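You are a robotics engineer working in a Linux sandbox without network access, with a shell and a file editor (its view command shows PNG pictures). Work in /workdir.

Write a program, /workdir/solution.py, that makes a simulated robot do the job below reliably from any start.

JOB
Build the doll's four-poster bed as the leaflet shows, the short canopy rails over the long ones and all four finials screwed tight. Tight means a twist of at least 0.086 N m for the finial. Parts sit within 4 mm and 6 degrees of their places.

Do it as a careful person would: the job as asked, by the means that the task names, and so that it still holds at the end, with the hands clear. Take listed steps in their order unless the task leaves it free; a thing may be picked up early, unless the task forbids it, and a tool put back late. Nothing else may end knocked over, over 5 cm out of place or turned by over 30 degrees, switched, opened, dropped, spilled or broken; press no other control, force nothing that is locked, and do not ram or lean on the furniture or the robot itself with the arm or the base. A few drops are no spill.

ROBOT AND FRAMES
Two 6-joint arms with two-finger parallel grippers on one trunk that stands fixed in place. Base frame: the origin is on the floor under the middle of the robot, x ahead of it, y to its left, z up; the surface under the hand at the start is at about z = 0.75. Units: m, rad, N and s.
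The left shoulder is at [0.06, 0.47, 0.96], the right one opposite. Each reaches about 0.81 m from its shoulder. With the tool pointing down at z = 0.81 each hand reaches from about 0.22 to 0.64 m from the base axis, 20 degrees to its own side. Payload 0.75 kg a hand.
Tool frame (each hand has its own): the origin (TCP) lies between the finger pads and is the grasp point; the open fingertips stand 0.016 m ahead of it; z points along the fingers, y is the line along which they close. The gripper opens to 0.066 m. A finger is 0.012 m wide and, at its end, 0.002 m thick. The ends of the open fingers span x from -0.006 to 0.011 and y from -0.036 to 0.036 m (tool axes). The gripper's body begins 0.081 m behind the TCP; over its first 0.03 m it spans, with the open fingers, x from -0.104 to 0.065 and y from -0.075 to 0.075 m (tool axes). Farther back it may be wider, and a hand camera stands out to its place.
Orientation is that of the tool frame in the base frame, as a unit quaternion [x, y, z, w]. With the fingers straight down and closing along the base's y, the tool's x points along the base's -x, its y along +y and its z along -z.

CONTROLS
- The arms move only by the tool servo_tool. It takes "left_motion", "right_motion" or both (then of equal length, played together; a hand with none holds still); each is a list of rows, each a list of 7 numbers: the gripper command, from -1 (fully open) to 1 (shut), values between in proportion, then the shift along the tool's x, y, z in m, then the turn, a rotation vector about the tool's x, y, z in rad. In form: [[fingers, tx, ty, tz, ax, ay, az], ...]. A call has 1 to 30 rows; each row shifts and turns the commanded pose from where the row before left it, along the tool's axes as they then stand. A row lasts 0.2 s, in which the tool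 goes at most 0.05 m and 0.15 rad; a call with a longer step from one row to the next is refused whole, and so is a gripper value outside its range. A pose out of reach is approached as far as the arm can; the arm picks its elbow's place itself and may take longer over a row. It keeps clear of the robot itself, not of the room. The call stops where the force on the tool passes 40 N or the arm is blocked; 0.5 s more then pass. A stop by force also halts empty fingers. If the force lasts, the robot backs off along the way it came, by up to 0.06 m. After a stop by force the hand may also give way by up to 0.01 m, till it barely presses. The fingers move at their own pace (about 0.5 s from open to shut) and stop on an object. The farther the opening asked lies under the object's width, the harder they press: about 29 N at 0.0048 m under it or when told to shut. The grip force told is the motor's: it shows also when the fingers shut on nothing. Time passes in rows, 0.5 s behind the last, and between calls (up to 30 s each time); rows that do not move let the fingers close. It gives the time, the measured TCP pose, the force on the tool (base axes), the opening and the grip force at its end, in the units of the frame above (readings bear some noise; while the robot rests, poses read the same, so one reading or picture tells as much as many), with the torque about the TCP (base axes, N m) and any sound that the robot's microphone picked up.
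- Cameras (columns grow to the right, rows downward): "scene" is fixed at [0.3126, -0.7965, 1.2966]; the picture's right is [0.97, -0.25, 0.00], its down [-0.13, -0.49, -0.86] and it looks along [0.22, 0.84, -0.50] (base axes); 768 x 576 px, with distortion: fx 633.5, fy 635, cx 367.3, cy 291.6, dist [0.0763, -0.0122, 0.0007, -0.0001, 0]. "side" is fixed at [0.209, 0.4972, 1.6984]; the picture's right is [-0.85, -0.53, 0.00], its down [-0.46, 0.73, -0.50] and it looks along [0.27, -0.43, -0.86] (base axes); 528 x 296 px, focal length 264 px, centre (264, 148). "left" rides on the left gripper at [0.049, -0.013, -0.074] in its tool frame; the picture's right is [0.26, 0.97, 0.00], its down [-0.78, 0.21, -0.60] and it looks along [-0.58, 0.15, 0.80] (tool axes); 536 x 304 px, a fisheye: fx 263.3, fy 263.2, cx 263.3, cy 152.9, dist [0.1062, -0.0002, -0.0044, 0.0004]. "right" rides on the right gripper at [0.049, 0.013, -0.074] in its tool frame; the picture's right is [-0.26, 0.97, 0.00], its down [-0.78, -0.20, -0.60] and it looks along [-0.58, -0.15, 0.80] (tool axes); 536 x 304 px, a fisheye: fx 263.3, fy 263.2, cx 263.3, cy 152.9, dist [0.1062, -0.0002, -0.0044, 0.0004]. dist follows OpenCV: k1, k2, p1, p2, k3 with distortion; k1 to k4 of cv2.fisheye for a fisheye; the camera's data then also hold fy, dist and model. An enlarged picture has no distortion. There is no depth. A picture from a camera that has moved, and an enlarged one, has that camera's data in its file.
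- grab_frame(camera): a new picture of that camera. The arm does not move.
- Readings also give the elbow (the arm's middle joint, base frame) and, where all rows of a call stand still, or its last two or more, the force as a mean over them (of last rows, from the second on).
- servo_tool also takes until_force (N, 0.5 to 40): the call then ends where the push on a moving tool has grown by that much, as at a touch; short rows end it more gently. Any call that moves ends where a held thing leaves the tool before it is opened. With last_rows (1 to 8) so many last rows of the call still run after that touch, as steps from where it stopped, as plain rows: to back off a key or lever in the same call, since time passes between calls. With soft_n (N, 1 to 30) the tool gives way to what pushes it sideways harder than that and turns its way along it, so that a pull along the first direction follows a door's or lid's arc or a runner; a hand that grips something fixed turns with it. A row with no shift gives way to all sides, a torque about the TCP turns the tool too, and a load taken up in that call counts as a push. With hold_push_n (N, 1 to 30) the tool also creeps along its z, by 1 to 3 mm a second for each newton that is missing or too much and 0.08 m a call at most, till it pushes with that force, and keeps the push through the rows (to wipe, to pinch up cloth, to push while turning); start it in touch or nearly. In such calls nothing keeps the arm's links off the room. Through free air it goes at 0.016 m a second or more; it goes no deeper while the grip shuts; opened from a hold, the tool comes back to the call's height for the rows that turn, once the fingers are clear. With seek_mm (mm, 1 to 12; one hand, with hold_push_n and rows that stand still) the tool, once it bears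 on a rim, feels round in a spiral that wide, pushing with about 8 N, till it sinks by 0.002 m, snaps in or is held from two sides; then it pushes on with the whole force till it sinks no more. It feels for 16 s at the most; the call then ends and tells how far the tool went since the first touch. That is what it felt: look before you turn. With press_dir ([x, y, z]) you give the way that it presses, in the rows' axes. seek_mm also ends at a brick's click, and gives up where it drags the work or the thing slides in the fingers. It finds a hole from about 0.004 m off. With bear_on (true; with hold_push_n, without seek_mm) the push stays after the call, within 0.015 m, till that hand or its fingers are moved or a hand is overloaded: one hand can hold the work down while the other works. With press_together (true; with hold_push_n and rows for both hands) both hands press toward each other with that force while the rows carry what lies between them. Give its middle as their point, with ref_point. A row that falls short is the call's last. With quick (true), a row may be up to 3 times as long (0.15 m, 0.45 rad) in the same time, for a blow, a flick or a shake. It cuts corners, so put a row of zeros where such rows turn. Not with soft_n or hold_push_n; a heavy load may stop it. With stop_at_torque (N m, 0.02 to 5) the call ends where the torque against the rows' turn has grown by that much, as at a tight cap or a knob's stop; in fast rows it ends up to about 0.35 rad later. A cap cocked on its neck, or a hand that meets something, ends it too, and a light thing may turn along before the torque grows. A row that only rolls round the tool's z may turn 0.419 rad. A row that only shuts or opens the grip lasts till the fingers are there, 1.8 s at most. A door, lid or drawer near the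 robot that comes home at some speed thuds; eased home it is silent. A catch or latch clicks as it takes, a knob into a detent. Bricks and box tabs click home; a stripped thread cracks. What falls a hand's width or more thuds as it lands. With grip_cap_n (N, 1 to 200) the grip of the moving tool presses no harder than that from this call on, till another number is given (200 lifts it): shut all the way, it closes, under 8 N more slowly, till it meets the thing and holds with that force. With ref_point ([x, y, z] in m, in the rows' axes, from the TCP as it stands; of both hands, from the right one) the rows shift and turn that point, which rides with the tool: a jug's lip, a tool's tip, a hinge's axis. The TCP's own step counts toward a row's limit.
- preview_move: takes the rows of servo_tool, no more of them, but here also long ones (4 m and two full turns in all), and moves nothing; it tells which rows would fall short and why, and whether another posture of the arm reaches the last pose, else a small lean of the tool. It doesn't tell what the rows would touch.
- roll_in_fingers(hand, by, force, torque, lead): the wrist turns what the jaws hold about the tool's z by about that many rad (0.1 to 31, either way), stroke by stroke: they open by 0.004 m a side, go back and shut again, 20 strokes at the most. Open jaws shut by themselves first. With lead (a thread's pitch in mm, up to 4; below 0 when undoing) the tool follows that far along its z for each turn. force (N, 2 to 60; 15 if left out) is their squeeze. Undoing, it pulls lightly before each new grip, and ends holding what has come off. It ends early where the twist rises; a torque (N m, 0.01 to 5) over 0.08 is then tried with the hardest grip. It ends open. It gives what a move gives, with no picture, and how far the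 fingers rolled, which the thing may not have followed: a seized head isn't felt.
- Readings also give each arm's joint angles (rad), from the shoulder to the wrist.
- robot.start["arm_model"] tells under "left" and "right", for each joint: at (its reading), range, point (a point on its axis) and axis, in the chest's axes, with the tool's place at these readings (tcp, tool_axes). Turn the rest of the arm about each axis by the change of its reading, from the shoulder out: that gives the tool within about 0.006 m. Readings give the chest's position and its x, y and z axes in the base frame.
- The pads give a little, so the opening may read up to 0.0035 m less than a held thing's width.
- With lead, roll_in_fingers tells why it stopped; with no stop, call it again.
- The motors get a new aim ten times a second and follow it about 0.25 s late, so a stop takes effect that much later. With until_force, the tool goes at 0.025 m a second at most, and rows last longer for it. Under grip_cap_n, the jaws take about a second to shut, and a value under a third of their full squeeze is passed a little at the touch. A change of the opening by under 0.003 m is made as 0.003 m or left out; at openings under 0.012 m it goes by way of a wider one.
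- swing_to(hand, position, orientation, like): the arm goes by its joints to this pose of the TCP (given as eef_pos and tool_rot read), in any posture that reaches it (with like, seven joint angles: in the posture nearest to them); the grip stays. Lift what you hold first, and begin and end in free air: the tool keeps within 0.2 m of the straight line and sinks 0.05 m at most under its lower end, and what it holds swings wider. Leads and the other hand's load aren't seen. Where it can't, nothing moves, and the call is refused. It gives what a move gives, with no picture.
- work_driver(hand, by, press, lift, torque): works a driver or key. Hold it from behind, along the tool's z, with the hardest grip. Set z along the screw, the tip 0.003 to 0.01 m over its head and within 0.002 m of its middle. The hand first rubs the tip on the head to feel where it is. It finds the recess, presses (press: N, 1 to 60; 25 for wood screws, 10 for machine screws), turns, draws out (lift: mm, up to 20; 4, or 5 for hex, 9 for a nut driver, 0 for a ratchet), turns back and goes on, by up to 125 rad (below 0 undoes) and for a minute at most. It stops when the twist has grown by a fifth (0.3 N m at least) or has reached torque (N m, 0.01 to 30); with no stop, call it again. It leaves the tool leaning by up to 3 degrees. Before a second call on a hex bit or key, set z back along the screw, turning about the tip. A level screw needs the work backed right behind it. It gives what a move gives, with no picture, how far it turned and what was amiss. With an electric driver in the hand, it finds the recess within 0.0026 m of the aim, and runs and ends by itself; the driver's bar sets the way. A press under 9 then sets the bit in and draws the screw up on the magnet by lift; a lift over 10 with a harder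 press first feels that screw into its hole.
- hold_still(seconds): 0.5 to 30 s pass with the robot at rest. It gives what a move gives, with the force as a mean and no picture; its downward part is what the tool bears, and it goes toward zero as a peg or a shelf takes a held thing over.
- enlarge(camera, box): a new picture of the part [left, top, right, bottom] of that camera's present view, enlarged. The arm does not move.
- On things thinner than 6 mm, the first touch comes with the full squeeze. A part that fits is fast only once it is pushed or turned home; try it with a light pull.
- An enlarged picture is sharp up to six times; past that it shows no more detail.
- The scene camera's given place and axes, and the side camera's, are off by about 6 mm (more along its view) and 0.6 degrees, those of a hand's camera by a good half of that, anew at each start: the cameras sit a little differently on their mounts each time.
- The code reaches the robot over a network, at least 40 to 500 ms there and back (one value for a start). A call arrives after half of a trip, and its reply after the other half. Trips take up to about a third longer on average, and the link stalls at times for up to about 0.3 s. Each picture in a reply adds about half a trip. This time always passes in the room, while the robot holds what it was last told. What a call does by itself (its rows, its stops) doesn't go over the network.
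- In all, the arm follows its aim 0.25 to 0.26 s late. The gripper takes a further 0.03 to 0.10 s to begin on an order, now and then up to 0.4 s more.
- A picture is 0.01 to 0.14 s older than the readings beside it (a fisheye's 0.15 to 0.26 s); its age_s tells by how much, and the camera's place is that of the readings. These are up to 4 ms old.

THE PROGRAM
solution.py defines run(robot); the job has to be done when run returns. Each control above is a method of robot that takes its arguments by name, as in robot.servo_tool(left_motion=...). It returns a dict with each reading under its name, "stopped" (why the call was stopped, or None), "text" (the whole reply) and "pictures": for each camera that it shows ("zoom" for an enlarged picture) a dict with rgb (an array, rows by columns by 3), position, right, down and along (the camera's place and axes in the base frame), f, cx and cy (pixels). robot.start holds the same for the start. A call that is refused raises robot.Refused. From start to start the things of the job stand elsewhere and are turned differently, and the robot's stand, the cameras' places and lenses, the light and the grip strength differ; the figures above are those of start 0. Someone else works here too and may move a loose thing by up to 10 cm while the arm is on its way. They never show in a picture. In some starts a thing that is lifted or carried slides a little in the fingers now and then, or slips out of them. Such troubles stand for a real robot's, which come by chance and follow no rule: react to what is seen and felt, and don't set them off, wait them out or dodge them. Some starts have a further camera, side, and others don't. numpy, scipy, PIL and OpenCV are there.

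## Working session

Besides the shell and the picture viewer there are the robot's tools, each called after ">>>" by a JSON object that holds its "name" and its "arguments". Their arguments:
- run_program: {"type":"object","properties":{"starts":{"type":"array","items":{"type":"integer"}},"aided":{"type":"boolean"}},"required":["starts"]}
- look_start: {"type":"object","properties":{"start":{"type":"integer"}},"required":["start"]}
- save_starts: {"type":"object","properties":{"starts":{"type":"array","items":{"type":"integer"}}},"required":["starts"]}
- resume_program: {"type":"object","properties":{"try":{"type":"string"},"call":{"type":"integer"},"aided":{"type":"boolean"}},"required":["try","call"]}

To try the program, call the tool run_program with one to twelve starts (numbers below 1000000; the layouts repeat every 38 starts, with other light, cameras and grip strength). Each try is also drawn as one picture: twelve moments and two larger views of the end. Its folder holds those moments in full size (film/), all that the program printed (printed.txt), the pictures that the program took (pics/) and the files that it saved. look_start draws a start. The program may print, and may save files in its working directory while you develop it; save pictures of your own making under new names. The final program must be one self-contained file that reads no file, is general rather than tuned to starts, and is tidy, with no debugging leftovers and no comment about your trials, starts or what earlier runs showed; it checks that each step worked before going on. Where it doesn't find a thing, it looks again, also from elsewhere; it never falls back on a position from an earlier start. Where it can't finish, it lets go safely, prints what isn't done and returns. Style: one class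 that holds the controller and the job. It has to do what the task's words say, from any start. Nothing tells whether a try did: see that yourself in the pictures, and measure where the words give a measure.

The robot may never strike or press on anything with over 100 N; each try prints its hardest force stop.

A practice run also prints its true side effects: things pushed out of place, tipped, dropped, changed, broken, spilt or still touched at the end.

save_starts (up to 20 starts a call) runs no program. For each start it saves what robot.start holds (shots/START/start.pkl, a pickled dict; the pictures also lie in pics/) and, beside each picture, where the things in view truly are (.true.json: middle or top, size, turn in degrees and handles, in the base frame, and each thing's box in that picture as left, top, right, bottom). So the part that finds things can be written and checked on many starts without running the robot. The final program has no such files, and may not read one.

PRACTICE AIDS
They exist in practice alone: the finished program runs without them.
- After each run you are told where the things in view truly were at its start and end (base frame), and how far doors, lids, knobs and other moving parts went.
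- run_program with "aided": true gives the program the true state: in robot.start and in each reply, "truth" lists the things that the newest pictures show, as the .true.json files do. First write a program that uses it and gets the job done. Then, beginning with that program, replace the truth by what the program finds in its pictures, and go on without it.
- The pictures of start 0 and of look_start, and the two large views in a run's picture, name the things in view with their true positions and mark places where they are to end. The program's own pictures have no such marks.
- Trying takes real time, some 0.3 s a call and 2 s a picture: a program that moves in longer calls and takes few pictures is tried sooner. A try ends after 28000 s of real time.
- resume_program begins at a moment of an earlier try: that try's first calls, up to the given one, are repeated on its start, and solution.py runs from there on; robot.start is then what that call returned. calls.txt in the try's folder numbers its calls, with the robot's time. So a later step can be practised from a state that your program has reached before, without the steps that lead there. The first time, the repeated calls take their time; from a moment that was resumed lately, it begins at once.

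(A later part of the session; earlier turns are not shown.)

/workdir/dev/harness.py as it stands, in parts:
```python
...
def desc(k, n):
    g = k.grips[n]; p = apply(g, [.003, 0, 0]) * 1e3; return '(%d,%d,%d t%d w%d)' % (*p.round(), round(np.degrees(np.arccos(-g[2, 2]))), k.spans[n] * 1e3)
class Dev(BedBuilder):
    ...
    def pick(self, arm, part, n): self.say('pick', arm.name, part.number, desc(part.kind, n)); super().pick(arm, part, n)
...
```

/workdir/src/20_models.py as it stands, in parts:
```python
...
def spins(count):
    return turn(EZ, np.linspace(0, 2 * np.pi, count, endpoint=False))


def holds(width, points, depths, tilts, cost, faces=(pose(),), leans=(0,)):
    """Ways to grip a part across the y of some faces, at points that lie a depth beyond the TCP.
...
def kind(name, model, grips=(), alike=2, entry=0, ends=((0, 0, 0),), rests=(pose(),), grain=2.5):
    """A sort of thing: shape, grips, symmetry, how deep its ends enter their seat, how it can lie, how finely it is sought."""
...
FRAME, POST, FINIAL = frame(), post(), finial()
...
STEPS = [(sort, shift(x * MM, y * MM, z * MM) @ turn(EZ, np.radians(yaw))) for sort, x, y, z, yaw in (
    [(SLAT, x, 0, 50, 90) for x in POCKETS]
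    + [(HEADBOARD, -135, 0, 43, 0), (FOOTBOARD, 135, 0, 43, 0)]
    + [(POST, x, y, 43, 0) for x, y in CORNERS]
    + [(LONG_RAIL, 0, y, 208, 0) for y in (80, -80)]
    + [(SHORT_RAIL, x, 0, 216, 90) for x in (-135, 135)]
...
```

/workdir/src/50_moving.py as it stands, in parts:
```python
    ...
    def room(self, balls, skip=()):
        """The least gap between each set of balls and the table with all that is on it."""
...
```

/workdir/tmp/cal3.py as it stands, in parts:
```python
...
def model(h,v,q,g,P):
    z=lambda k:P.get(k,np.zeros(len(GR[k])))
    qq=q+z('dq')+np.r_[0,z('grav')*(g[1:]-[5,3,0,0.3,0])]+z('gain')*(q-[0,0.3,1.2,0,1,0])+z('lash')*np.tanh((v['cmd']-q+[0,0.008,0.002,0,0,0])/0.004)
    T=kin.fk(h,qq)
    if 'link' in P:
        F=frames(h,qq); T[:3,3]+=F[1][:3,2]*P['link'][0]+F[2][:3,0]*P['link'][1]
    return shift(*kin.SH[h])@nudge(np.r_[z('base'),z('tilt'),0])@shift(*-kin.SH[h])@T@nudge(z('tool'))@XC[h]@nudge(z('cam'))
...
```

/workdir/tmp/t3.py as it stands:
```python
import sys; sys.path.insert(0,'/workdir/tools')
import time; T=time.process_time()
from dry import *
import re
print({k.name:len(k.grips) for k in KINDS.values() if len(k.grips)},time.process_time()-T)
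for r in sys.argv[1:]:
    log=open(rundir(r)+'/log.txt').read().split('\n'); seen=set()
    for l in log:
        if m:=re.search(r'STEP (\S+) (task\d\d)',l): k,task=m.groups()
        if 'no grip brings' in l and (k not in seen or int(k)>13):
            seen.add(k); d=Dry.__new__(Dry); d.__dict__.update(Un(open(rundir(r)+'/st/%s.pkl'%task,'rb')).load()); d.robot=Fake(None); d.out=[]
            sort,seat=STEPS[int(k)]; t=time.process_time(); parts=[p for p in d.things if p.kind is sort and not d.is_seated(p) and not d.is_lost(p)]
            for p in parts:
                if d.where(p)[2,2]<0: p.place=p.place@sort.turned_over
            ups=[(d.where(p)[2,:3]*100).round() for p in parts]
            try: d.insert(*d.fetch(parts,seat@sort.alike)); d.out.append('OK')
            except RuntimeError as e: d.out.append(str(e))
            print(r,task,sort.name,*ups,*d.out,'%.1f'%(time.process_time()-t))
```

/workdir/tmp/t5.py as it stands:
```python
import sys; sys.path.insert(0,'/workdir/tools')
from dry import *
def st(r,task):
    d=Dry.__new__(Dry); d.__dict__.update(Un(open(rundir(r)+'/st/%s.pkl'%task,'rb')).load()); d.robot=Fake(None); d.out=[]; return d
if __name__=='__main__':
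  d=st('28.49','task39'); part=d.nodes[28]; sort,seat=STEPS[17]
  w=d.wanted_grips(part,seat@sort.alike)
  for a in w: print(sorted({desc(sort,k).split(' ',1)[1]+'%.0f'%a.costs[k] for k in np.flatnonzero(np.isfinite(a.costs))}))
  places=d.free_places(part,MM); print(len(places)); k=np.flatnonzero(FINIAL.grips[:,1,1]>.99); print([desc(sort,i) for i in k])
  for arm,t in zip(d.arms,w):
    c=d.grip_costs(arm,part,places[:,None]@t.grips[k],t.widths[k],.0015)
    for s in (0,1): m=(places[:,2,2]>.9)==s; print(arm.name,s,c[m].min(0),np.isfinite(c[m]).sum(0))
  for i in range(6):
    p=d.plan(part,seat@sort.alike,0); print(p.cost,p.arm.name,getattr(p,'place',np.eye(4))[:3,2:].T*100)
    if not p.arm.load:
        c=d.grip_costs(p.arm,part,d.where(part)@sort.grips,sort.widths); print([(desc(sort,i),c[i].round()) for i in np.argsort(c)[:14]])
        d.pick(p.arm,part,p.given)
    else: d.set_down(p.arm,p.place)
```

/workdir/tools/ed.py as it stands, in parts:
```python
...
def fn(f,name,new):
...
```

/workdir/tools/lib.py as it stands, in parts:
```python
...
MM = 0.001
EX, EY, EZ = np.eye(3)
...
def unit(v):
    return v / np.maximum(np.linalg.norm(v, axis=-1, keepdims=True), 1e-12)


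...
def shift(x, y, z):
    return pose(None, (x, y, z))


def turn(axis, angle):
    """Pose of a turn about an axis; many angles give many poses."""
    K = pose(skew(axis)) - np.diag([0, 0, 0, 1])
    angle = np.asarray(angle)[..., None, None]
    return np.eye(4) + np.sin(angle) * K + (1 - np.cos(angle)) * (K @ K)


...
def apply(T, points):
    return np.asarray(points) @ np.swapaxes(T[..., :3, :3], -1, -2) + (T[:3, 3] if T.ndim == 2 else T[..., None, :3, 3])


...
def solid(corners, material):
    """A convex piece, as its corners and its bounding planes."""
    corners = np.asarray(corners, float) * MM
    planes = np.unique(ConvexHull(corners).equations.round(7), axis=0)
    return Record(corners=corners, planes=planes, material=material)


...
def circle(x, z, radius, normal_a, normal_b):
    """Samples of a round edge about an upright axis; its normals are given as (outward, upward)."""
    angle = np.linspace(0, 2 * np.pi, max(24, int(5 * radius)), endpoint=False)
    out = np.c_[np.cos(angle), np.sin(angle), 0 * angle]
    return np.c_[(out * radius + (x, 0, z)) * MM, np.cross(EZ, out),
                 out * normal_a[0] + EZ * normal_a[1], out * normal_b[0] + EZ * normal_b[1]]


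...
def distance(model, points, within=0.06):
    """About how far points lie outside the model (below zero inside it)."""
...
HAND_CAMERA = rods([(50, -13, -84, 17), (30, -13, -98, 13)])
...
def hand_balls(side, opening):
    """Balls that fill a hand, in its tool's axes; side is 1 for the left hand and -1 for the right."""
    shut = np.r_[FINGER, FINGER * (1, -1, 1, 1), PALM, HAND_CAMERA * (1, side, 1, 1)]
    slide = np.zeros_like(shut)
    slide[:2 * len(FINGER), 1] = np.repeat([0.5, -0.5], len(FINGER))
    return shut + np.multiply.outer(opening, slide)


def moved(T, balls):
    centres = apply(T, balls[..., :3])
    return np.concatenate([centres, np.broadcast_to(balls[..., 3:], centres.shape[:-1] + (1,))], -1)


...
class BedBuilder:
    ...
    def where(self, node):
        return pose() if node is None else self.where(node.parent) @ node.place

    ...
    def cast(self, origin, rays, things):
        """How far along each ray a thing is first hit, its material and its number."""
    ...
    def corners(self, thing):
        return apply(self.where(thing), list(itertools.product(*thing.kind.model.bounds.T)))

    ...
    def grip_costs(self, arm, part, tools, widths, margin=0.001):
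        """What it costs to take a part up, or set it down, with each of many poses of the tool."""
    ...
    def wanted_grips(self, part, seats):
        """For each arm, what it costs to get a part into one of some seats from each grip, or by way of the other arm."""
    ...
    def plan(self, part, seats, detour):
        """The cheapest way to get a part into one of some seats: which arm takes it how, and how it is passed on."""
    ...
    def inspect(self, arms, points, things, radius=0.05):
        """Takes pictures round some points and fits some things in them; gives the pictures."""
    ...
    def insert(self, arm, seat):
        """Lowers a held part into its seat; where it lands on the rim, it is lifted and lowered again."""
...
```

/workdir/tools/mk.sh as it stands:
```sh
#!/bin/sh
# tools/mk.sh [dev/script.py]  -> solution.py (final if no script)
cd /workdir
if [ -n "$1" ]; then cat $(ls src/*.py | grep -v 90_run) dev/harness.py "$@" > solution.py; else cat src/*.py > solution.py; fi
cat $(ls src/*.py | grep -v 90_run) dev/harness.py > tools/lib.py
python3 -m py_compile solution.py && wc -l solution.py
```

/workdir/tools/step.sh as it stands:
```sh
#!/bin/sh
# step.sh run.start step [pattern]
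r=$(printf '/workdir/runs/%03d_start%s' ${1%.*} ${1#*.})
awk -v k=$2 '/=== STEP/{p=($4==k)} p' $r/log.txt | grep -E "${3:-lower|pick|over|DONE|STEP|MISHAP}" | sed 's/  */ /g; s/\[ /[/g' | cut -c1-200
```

```bash
cd /workdir && cat > tmp/t6.py <<'EOF'
import sys; sys.path.insert(0,'/workdir/tmp')
from t5 import *
d=st('28.49','task39'); part=d.nodes[28]; sort,seat=STEPS[17]
p=d.plan(part,seat@sort.alike,0); d.pick(p.arm,part,p.given)
p=d.plan(part,seat@sort.alike,0); arm=p.arm
k=np.flatnonzero(FINIAL.grips[:,1,1]>.99)
c=d.grip_costs(arm,part,(p.place@sort.alike)[:,None]@sort.grips[k],sort.widths[k],.0015)
print(c.min(1)); print(len(sort.grips),len(k))
import collections
print(collections.Counter(np.round(np.degrees(np.arctan2(g[1,1],g[0,1]))) for g in sort.grips))
j,i=np.unravel_index(c.argmin(),c.shape); print(desc(sort,k[i]),c[j])
w=d.wanted_grips(part,seat@sort.alike)
print([t.costs[k] for t in w])
import inspect; print(inspect.getsource(d.relay))
EOF
python3 tmp/t6.py
```

```text
[ inf 46.8  1.4 51.4  inf  inf  inf  inf  inf  inf  inf  inf  inf 53.   1.4 48.4  inf  inf  inf  inf  inf  inf  inf  inf]
528 40
Counter({np.float64(90.0): 41, np.float64(-90.0): 41, np.float64(105.0): 41, np.float64(-75.0): 41, np.float64(165.0): 41, np.float64(-15.0): 41, np.float64(180.0): 41, np.float64(0.0): 41, np.float64(-165.0): 41, np.float64(15.0): 41, np.float64(-105.0): 41, np.float64(75.0): 41, np.float64(-42.0): 1, np.float64(-27.0): 1, np.float64(120.0): 1, np.float64(-12.0): 1, np.float64(135.0): 1, np.float64(3.0): 1, np.float64(150.0): 1, np.float64(18.0): 1, np.float64(33.0): 1, np.float64(48.0): 1, np.float64(63.0): 1, np.float64(-150.0): 1, np.float64(78.0): 1, np.float64(-135.0): 1, np.float64(93.0): 1, np.float64(-120.0): 1, np.float64(108.0): 1, np.float64(123.0): 1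, np.float64(138.0): 1, np.float64(153.0): 1, np.float64(-60.0): 1, np.float64(168.0): 1, np.float64(-45.0): 1, np.float64(-177.0): 1, np.float64(-30.0): 1, np.float64(-162.0): 1, np.float64(-147.0): 1, np.float64(-132.0): 1, np.float64(-117.0): 1, np.float64(30.0): 1, np.float64(-102.0): 1, np.float64(45.0): 1, np.float64(-87.0): 1, np.float64(60.0): 1, np.float64(-72.0): 1, np.float64(-57.0): 1})
(-7,0,17 t45 w21) [ inf  inf  inf  inf  inf  inf  inf  inf 35.8  inf 45.1  inf 51.6  inf 55.3  inf 53.9  inf 59.3  inf  inf  inf  inf  inf  inf  inf  inf  inf  1.4  inf  1.5  inf  1.6  inf  1.6  inf  1.4  inf  1.9
  inf]
[array([ inf,  inf,  inf,  inf,  inf,  inf,  inf,  inf,  inf,  inf,  inf,  inf,  3.1,  3.3,  3.3,  3.6,  4.8, 44.9,  inf,  inf,  inf,  inf,  inf,  inf,  inf,  inf,  inf,  inf,  inf,  inf,  inf,  inf,
        3.4,  3.8,  3.8,  3.7,  4.8,  6.2,  inf,  inf]), array([0.5, 0.5, 0.6, 0.6, 0.8, 1. , 1.1, 1.2, 1.4, 1.5, 2. , 1.8, 2.5, 2.3, 3.3, 3.2, 4.2, 4.2, 7. , 6.7, 1. , 1. , 1.1, 1.1, 1.3, 1.3, 1.5, 1.6, 1.9, 1.9, 2.4, 2.3, 3. , 2.8, 3.8, 3.6, 4.7, 4.5,
       6.7, 6.6])]
    def relay(self, part, giver, given, wanted):
        """The cheapest way to put a finial on a tray, from where a hand can take it with a better grip."""
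        places, again = self.free_places(part, MM), min(taken.costs.min() for taken in wanted) + 10
        k, onward = np.flatnonzero(FINIAL.grips[:, 1, 1] > 0.99), np.inf
        for arm, taken in zip(self.arms, wanted):
            costs = self.grip_costs(arm, part, places[:, None] @ taken.grips[k], taken.widths[k], 0.0015)
            onward = np.minimum(onward, (costs + np.minimum(taken.costs[k], again)).min(1) + self.peril(part, places))
        best = np.concatenate([np.argsort(onward + 99 * side * (places[:, 2, 2] > 0.9))[:25] for side in (1, -1)])
        places, a = places[best, None] @ part.kind.alike, np.argsort(given.costs)[:12]
        costs = self.grip_costs(giver, part, places[:, :, None] @ given.grips[a], given.widths[a], 0)
        costs += onward[best, None, None] + given.costs[a]
        i, j, k = np.unravel_index(costs.argmin(), costs.shape)
        return Record(cost=costs[i, j, k] + 5, given=a[k], place=places[i, j], taker=None)
```

```bash
cd /workdir && cat tools/ed.py && cat > tmp/t6.py <<'EOF'
import sys; sys.path.insert(0,'/workdir/tmp')
from t5 import *
import collections
print(collections.Counter(int(np.round(np.degrees(np.arctan2(g[1,1],g[0,1])))) for g in POST.grips))
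def gap(model,tool, opening):
    balls = moved(tool, np.r_[hand_balls(1, opening), HAND_CAMERA * (1, -1, 1, 1)])
    return (distance(model, balls[:, :3]) - balls[:, 3]).min()
G=holds(21, [(0, 0, 9.5)], (5, 10), (0, 15, 25, 35, 45, 55, 65, 78, 90, 110),lambda *a:0, spins(24))
print((np.array([gap(FINIAL.model,g.tool,.037) for g in G]).reshape(20,24,2).min(2)*1e3)[:,:7])
print((np.array([gap(FINIAL.model,g.tool,.033) for g in G]).reshape(20,24,2).min(2)*1e3)[:,:7])
print(collections.Counter((desc(POST,i).split(',')[2],int(round(np.degrees(np.arctan2(g[1,1],g[0,1]))))%90) for i,g in enumerate(POST.grips)))
EOF
python3 tmp/t6.py; grep -n "gap(" tmp/src_v4/20_models.py
```

```text
def sub(f,a,b,n=1):
    p='/workdir/'+(f if '/' in f else __import__('glob').glob('/workdir/src/'+f+'*')[0][9:]); s=open(p).read()
    assert s.count(a)>=1 and (n==0 or s.count(a)==n),(f,s.count(a),a[:60]); open(p,'w').write(s.replace(a,b))
def fn(f,name,new):
    "replace a whole function or method"
    import re
    p='/workdir/'+(f if '/' in f else __import__('glob').glob('/workdir/src/'+f+'*')[0][9:]); L=open(p).read().split('\n')
    i=[k for k,l in enumerate(L) if re.match(r'\s*def '+name+r'\(',l)]; assert len(i)==1,(name,i); i=i[0]
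    ind=len(L[i])-len(L[i].lstrip()); j=i+1
    while j<len(L) and (not L[j].strip() or len(L[j])-len(L[j].lstrip())>ind): j+=1
    while not L[j-1].strip(): j-=1
    if L[i-1].strip().startswith('@'): i-=1
    L[i:j]=new.strip('\n').split('\n') if new else []
    if not new: del L[i-(1 if ind else 2):i]
    open(p,'w').write('\n'.join(L))
Counter({90: 83, 180: 83, -90: 83, 0: 83, 135: 65, -135: 65, -45: 65, 45: 65, 112: 61, -113: 61, -68: 61, -23: 61, -158: 39, 158: 32, 23: 32, 67: 32, 22: 29, 68: 29, 157: 29, -157: 22})
[[7.5 5.3 4.  3.5 4.  5.3 7.5]
 [7.5 5.3 3.8 3.5 3.8 5.3 7.5]
 [7.5 5.3 3.7 4.  3.7 5.3 7.5]
 [7.5 5.3 3.8 3.9 3.8 5.3 7.5]
 [7.5 5.2 4.  3.5 4.  5.2 7.5]
 [7.5 5.1 4.1 3.3 4.1 5.1 7.5]
 [7.5 5.2 4.1 3.5 4.1 5.2 7.5]
 [7.5 5.2 3.9 3.5 3.9 5.2 7.5]
 [7.5 5.3 3.9 3.4 3.9 5.3 7.5]
 [7.5 5.2 4.1 3.9 4.1 5.2 7.5]
 [7.5 5.4 3.9 4.3 3.9 5.4 7.5]
 [7.5 5.4 3.9 4.1 3.9 5.4 7.5]
 [7.5 5.4 3.9 4.  3.9 5.4 7.5]
 [7.5 5.4 3.9 3.6 3.9 5.4 7.5]
 [7.5 5.4 4.  3.6 4.  5.4 7.5]
 [7.5 5.4 4.  3.6 4.  5.4 7.5]
 [7.7 5.4 3.9 3.7 3.9 5.4 7.7]
 [7.7 5.3 3.9 4.3 3.9 5.3 7.7]
 [7.7 5.5 4.  4.  4.  5.5 7.7]
 [7.7 5.4 4.  4.3 4.  5.4 7.7]]
[[5.5 3.3 2.2 2.2 2.2 3.3 5.5]
 [5.5 3.3 1.9 2.  1.9 3.3 5.5]
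 [5.5 3.3 1.8 2.2 1.8 3.3 5.5]
 [5.5 3.3 1.8 2.1 1.8 3.3 5.5]
 [5.5 3.2 2.  1.8 2.  3.2 5.5]
 [5.5 3.1 2.4 1.9 2.4 3.1 5.5]
 [5.5 3.2 2.4 1.9 2.4 3.2 5.5]
 [5.5 3.3 1.9 2.2 1.9 3.3 5.5]
 [5.5 3.3 1.9 2.6 1.9 3.3 5.5]
 [5.5 3.2 2.6 3.  2.6 3.2 5.5]
 [5.5 3.4 2.2 2.7 2.2 3.4 5.5]
 [5.7 3.4 2.  2.6 2.  3.4 5.7]
 [5.5 3.4 1.9 2.2 1.9 3.4 5.5]
 [5.5 3.4 2.2 2.2 2.2 3.4 5.5]
 [5.5 3.4 2.1 2.3 2.1 3.4 5.5]
 [5.5 3.4 2.4 2.3 2.4 3.4 5.5]
 [5.7 3.4 2.1 2.1 2.1 3.4 5.7]
 [5.7 3.3 2.5 2.8 2.5 3.3 5.7]
 [5.7 3.5 2.5 2.5 2.5 3.5 5.7]
 [5.7 3.4 2.  2.7 2.  3.4 5.7]]
Counter({('72 t50 w19)', 0): 8, ('72 t50 w19)', 45): 8, ('72 t65 w19)', 0): 8, ('72 t65 w19)', 45): 8, ('72 t80 w19)', 0): 8, ('72 t80 w19)', 45): 8, ('72 t95 w19)', 0): 8, ('72 t95 w19)', 45): 8, ('72 t115 w19)', 0): 8, ('100 t50 w17)', 0): 8, ('100 t50 w17)', 45): 8, ('100 t65 w17)', 0): 8, ('100 t65 w17)', 45): 8, ('100 t80 w17)', 0): 8, ('100 t80 w17)', 45): 8, ('100 t95 w17)', 0): 8, ('100 t95 w17)', 45): 8, ('100 t115 w17)', 0): 8, ('100 t115 w17)', 45): 8, ('128 t0 w15)', 0): 8, ('128 t35 w15)', 0): 8, ('128 t50 w15)', 0): 8, ('128 t50 w15)', 45): 8, ('128 t65 w15)', 0): 8, ('128 t65 w15)', 45): 8, ('128 t80 w15)', 0): 8, ('128 t80 w15)', 45): 8, ('128 t95 w15)', 0): 8, ('128 t95 w15)', 45): 8, ('128 t115 w15)', 0): 8, ('128 t115 w15)', 45): 8, ('158 t0 w18)', 0): 8, ('158 t20 w18)', 0): 8, ('158 t35 w18)', 0): 8, ('158 t50 w18)', 0): 8, ('158 t65 w18)', 0): 8, ('158 t80 w18)', 0): 8, ('158 t80 w18)', 45): 8, ('158 t95 w18)', 0): 8, ('158 t95 w18)', 45): 8, ('158 t115 w18)', 0): 8, ('78 t50 w19)', 0): 8, ('78 t50 w19)', 45): 8, ('75 t70 w19)', 0): 8, ('75 t70 w19)', 45): 8, ('72 t90 w19)', 0): 8, ('72 t90 w19)', 45): 8, ('69 t110 w19)', 0): 8, ('69 t110 w19)', 45): 8, ('66 t130 w19)', 0): 8, ('106 t50 w17)', 0): 8,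 ('106 t50 w17)', 45): 8, ('103 t70 w17)', 0): 8, ('103 t70 w17)', 45): 8, ('100 t90 w17)', 0): 8, ('100 t90 w17)', 45): 8, ('97 t110 w17)', 0): 8, ('97 t110 w17)', 45): 8, ('94 t130 w17)', 0): 8, ('94 t130 w17)', 45): 8, ('134 t50 w15)', 0): 8, ('134 t50 w15)', 45): 8, ('131 t70 w15)', 0): 8, ('131 t70 w15)', 45): 8, ('128 t90 w15)', 0): 8, ('128 t90 w15)', 45): 8, ('125 t110 w15)', 0): 8, ('125 t110 w15)', 45): 8, ('122 t130 w15)', 0): 8, ('122 t130 w15)', 45): 8, ('100 t115 w17)', 22): 7, ('128 t115 w15)', 22): 7, ('69 t110 w19)', 22): 7, ('97 t110 w17)', 22): 7, ('94 t130 w17)', 22): 7, ('125 t110 w15)', 22): 7, ('122 t130 w15)', 22): 7, ('72 t50 w19)', 22): 6, ('72 t50 w19)', 67): 6, ('72 t65 w19)', 22): 6, ('72 t65 w19)', 67): 6, ('72 t80 w19)', 22): 6, ('72 t80 w19)', 67): 6, ('72 t95 w19)', 22): 6, ('72 t95 w19)', 67): 6, ('100 t50 w17)', 22): 6, ('100 t50 w17)', 67): 6, ('100 t65 w17)', 22): 6, ('100 t65 w17)', 67): 6, ('100 t80 w17)', 22): 6, ('100 t80 w17)', 67): 6, ('100 t95 w17)', 22): 6, ('100 t95 w17)', 67): 6, ('100 t115 w17)', 67): 6, ('128 t65 w15)', 22): 6, ('128 t65 w15)', 67): 6, ('128 t80 w15)', 22): 6, ('128 t80 w15)', 67): 6, ('128 t95 w15)', 22): 6, ('128 t95 w15)', 67): 6, ('128 t115 w15)', 67): 6, ('158 t95 w18)', 22): 6, ('158 t95 w18)', 67): 6, ('78 t50 w19)', 22): 6, ('78 t50 w19)', 67): 6, ('75 t70 w19)', 22): 6, ('75 t70 w19)', 67): 6, ('72 t90 w19)', 22): 6, ('72 t90 w19)', 67): 6, ('69 t110 w19)', 67): 6, ('106 t50 w17)', 22): 6, ('106 t50 w17)', 67): 6, ('103 t70 w17)', 22): 6, ('103 t70 w17)', 67): 6, ('100 t90 w17)', 22): 6, ('100 t90 w17)', 67): 6, ('97 t110 w17)', 67): 6, ('94 t130 w17)', 67): 6, ('134 t50 w15)', 22): 6, ('134 t50 w15)', 67): 6, ('131 t70 w15)', 22): 6, ('131 t70 w15)', 67): 6, ('128 t90 w15)', 22): 6, ('128 t90 w15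)', 67): 6, ('125 t110 w15)', 67): 6, ('122 t130 w15)', 67): 6, ('72 t35 w19)', 0): 4, ('72 t35 w19)', 45): 4, ('72 t115 w19)', 45): 4, ('100 t35 w17)', 0): 4, ('100 t35 w17)', 45): 4, ('128 t20 w15)', 0): 4, ('158 t115 w18)', 45): 4, ('66 t130 w19)', 45): 4, ('72 t35 w19)', 22): 3, ('72 t35 w19)', 67): 3, ('72 t115 w19)', 22): 3, ('72 t115 w19)', 67): 3, ('100 t35 w17)', 22): 3, ('100 t35 w17)', 67): 3, ('128 t50 w15)', 22): 3, ('128 t50 w15)', 67): 3, ('158 t115 w18)', 22): 3, ('158 t115 w18)', 67): 3, ('72 t50 w19)', 68): 2, ('72 t50 w19)', 23): 2, ('72 t65 w19)', 68): 2, ('72 t65 w19)', 23): 2, ('72 t80 w19)', 68): 2, ('72 t80 w19)', 23): 2, ('72 t95 w19)', 68): 2, ('72 t95 w19)', 23): 2, ('100 t50 w17)', 68): 2, ('100 t50 w17)', 23): 2, ('100 t65 w17)', 68): 2, ('100 t65 w17)', 23): 2, ('100 t80 w17)', 68): 2, ('100 t80 w17)', 23): 2, ('100 t95 w17)', 68): 2, ('100 t95 w17)', 23): 2, ('100 t115 w17)', 68): 2, ('128 t65 w15)', 68): 2, ('128 t65 w15)', 23): 2, ('128 t80 w15)', 68): 2, ('128 t80 w15)', 23): 2, ('128 t95 w15)', 68): 2, ('128 t95 w15)', 23): 2, ('128 t115 w15)', 68): 2, ('158 t95 w18)', 68): 2, ('158 t95 w18)', 23): 2, ('78 t50 w19)', 68): 2, ('78 t50 w19)', 23): 2, ('75 t70 w19)', 68): 2, ('75 t70 w19)', 23): 2, ('72 t90 w19)', 68): 2, ('72 t90 w19)', 23): 2, ('69 t110 w19)', 68): 2, ('106 t50 w17)', 68): 2, ('106 t50 w17)', 23): 2, ('103 t70 w17)', 68): 2, ('103 t70 w17)', 23): 2, ('100 t90 w17)', 68): 2, ('100 t90 w17)', 23): 2, ('97 t110 w17)', 68): 2, ('94 t130 w17)', 68): 2, ('134 t50 w15)', 68): 2, ('134 t50 w15)', 23): 2, ('131 t70 w15)', 68): 2, ('131 t70 w15)', 23): 2, ('128 t90 w15)', 68): 2, ('128 t90 w15)', 23): 2, ('125 t110 w15)', 68): 2, ('122 t130 w15)', 68): 2, ('72 t35 w19)', 68): 1, ('72 t35 w19)', 23): 1, ('72 t115 w19)', 68): 1, ('72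 t115 w19)', 23): 1, ('100 t35 w17)', 68): 1, ('100 t35 w17)', 23): 1, ('100 t115 w17)', 23): 1, ('128 t50 w15)', 68): 1, ('128 t50 w15)', 23): 1, ('128 t115 w15)', 23): 1, ('158 t115 w18)', 68): 1, ('158 t115 w18)', 23): 1, ('69 t110 w19)', 23): 1, ('97 t110 w17)', 23): 1, ('94 t130 w17)', 23): 1, ('125 t110 w15)', 23): 1, ('122 t130 w15)', 23): 1})
```

```bash
cd /workdir && cat > tmp/e.py <<'EOF'
import sys; sys.path.insert(0,'tools')
from ed import *
fn('10','turned','''
def turned(material, profile, rims=()):
    """A piece turned about z from (height, radius) pairs; rims are the pairs that show as edges."""
    profile = np.array(profile, float)
    angle = np.linspace(0, 2 * np.pi, 12, endpoint=False)
    rings = [np.c_[radius * np.cos(angle), radius * np.sin(angle), z + 0 * angle] for z, radius in profile]
    tapers = np.diff(profile[:, 1]) / np.diff(profile[:, 0])
    necks = [0, *np.flatnonzero(np.diff(tapers) > 0) + 1, len(tapers)]
    normals, flanks = [(0, -1), *unit(np.c_[np.ones(len(tapers)), -tapers]), (0, 1)], []
    for a, b, taper in zip(profile, profile[1:], tapers):
        count = max(1, int((b - a)[0] / 1.2))
        flanks.append(np.c_[(a + np.outer((np.arange(count) + 0.5) / count, b - a)) * MM, np.full(count, taper)])
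    return Record(solids=[solid(np.vstack(rings[a:b + 1]), material) for a, b in zip(necks, necks[1:])], flanks=flanks,
                  edges=[circle(0, *profile[k], normals[:-1][k], normals[1:][k]) for k in rims])
''')
EOF
python3 tmp/e.py && tools/mk.sh dev/drop.py && python3 tmp/t3.py 28.46 28.47 28.49 28.51; python3 -c "
import sys; sys.path.insert(0,'tools')
from lib import *
print(len(POST.model.planes),len(FINIAL.model.planes))"
```

```text
2158 solution.py
{'post': 1344, 'finial': 1008, 'headboard': 568, 'footboard': 626, 'slat': 1034, 'long rail': 1286, 'short rail': 1322} 2.378534388
28.46 task09 slat [ -9. -51.  86.] pick l(-51,0,12 t10 w26) q2 0.77 q4 1.25 OK 1.2
28.46 task20 headboard [-93.  -0. -37.] pick r(0,32,-2 t180 w12) over l(0,0,87 t0 w8) q2 1.20 q4 1.29 OK 1.5
28.46 task36 short rail [  1.  -1. 100.] [  1. -47.  88.] pick l(-75,-10,4 t90 w14) over r(50,0,11 t0 w18) over l(-3,-10,4 t90 w8) q2 1.24 q4 1.77 OK 2.4
28.47 task12 headboard [-100.   -0.    0.] pick r(0,-64,19 t100 w15) over l(0,0,87 t15 w8) q2 1.28 q4 1.02 OK 1.7
28.49 task10 footboard [-98.  -0. -21.] shove None 0.4s no grip brings the footboard to its place 0.8
28.49 task34 finial [-92. -40.  -4.] pick r(-8,-5,12 t78 w21) q2 1.33 q4 1.82 OK 1.3
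28.49 task39 finial [-97. -16. -19.] pick r(-9,-5,13 t90 w26) down [ 46. -40.] up-0 pick r(-6,-4,17 t45 w21) q2 1.99 q4 0.50 OK 3.0
28.51 task21 long rail [  -0. -100.    4.] pick r(-105,-10,4 t90 w14) over l(36,0,11 t10 w18) q2 1.04 q4 1.40 OK 2.2
128 62
```

```bash
cd /workdir && cat > tmp/t6.py <<'EOF'
import sys; sys.path.insert(0,'/workdir/tmp')
from t5 import *
self=d=st('28.49','task10'); sort,seat=STEPS[5]; part=[p for p in d.things if p.kind is sort][0]
place, count = self.where(part), 150
print(place[:3]*100); print(d.corners(part)*1e3)
for b in d.bases: print(b.kind.name, d.corners(b)[::2,:2].ravel()*1e3)
balls = moved(place, sort.model.balls)
for ahead in (turn(EZ, self.random.random()) @ spins(12))[:, :3, 0]:
    move = shift(*ahead * self.random.uniform(0.025, 0.06))
    r=self.room(moved(move, balls), [part]), self.room(balls, [part])
    onward = min(self.grip_costs(arm, part, move @ place @ sort.approaches, sort.spans).min() for arm in self.arms)
    middle = apply(place, sort.model.middle)
    behind = middle + ahead * (self.cast(middle - ahead, ahead[None], [part])[0][0] - 1.015)
    print(move[:2,3]*1e3,np.array(r)*1e3,onward,behind*1e3,self.room(np.r_[behind,.002][None])*1e3)
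EOF
python3 tmp/t6.py; tools/step.sh 28.49 fi23 FOUND | tail -3; grep -n "footboard" runs/028_start49/log.txt | grep -v "trk \|see \|REJ\|LOST\|refit" | head -20
```

```text
[[ -0.6 -99.9   3.6  48.3]
 [-21.3   3.7  97.6 -27. ]
 [-97.7  -0.2 -21.3  76.8]]
[[ 544.8 -271.7  772. ]
 [ 547.2 -205.3  757.5]
 [ 420.9 -267.2  771.7]
 [ 423.3 -200.8  757.2]
 [ 544.7 -273.4  764.2]
 [ 547.2 -207.   749.7]
 [ 420.8 -268.9  763.9]
 [ 423.3 -202.5  749.4]]
frame [ 455.2   94.4  640.3   75.7  425.5 -200.1  610.5 -218.8]
rail tray [ 302.7  105.3  386.7  105.4  302.9 -216.7  386.9 -216.6]
slat tray [314.2 346.4 644.2 344.  312.7 136.4 642.7 134. ]
post tray [ 307.7 -241.9  608.7 -243.2  306.7 -471.9  607.7 -473.2]
[19.6 16.2] [-0.4 -0.4] 59.341986251890724 [ 450.6 -264.9  760.7] -0.09284987148418548
[17.4 46.9] [-4.8 -0.4] 41.959626149916325 [ 471.9 -269.7  760.7] 0.6093056753277777
[-7.  41.3] [-0.4 -0.4] 1.7251601399343868 [ 489.8 -270.7  760.7] -0.26646257638931287
[-31.6  38.2] [-0.4 -0.4] 5.877331899955841 [ 509.5 -267.8  760.7] 0.2048253134989517
[-51.1  18.9] [-4.  -0.4] inf [ 552.8 -262.6  760.7] 0.6133317828178404
[-45.9  -7.8] [-6.2 -0.4] inf [ 557.7 -224.5  760.7] 8.515852707458006
[-25.2 -20.9] [-6.2 -0.4] inf [ 517.5 -209.3  760.7] -0.09284987148385242
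[-15.6 -42.2] [-6.4 -0.4] inf [ 496.1 -204.4  760.7] 0.8272701564016991
[  5.  -29.6] [-6.2 -0.4] inf [ 478.3 -203.5  760.7] 0.9362296449525296
[ 32.8 -39.5] [-7.1 -0.4] inf [ 458.5 -206.3  760.7] 0.20482531349928476
[23.8 -8.8] [-6.2 -0.4] inf [ 418.1 -212.7  760.7] 8.515852707458006
[52.5  9. ] [-3.8 -0.4] inf [ 406.8 -250.3  760.7] 0.6076423332095144
407:#311 === STEP 5 task07 fit a footboard cpu 49 13:22:34
412:#320 INJECTED drop of footboard 21 [ 491.6 -225.9  912. ]
415:#322 LOSE footboard 21 [ 491.7 -225.2  877.9]
459:#345 === STEP fi21 task09 find a footboard cpu 52 13:23:34
501:#351 FOUND footboard 21 [ 484.  -237.1  760.7] up [-97.7  -0.2 -21.3]
502:#351 truth doll bed footboard [ 475. -232.  761.] 90.0 102
503:#351 === STEP 5 task10 fit a footboard cpu 68 13:24:09
504:#351 MISHAP RuntimeError('no grip brings the footboard to its place') install/install/fetch
550:#373 === STEP 5 task12 fit a footboard cpu 72 13:24:54
551:#373 MISHAP RuntimeError('no grip brings the footboard to its place') install/install/fetch
599:#397 === STEP 5 task14 fit a footboard cpu 75 13:25:33
600:#397 MISHAP RuntimeError('no grip brings the footboard to its place') install/install/fetch
798:#530 truth doll bed footboard [ 475. -232.  761.] 90.0 102
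826:#536 truth doll bed footboard [ 475. -232.  761.] 90.0 102
1109:#813 truth doll bed footboard [ 475. -232.  761.] 90.0 102
1272:#903 truth doll bed footboard [ 474. -233.  761.] 91.0 102
```

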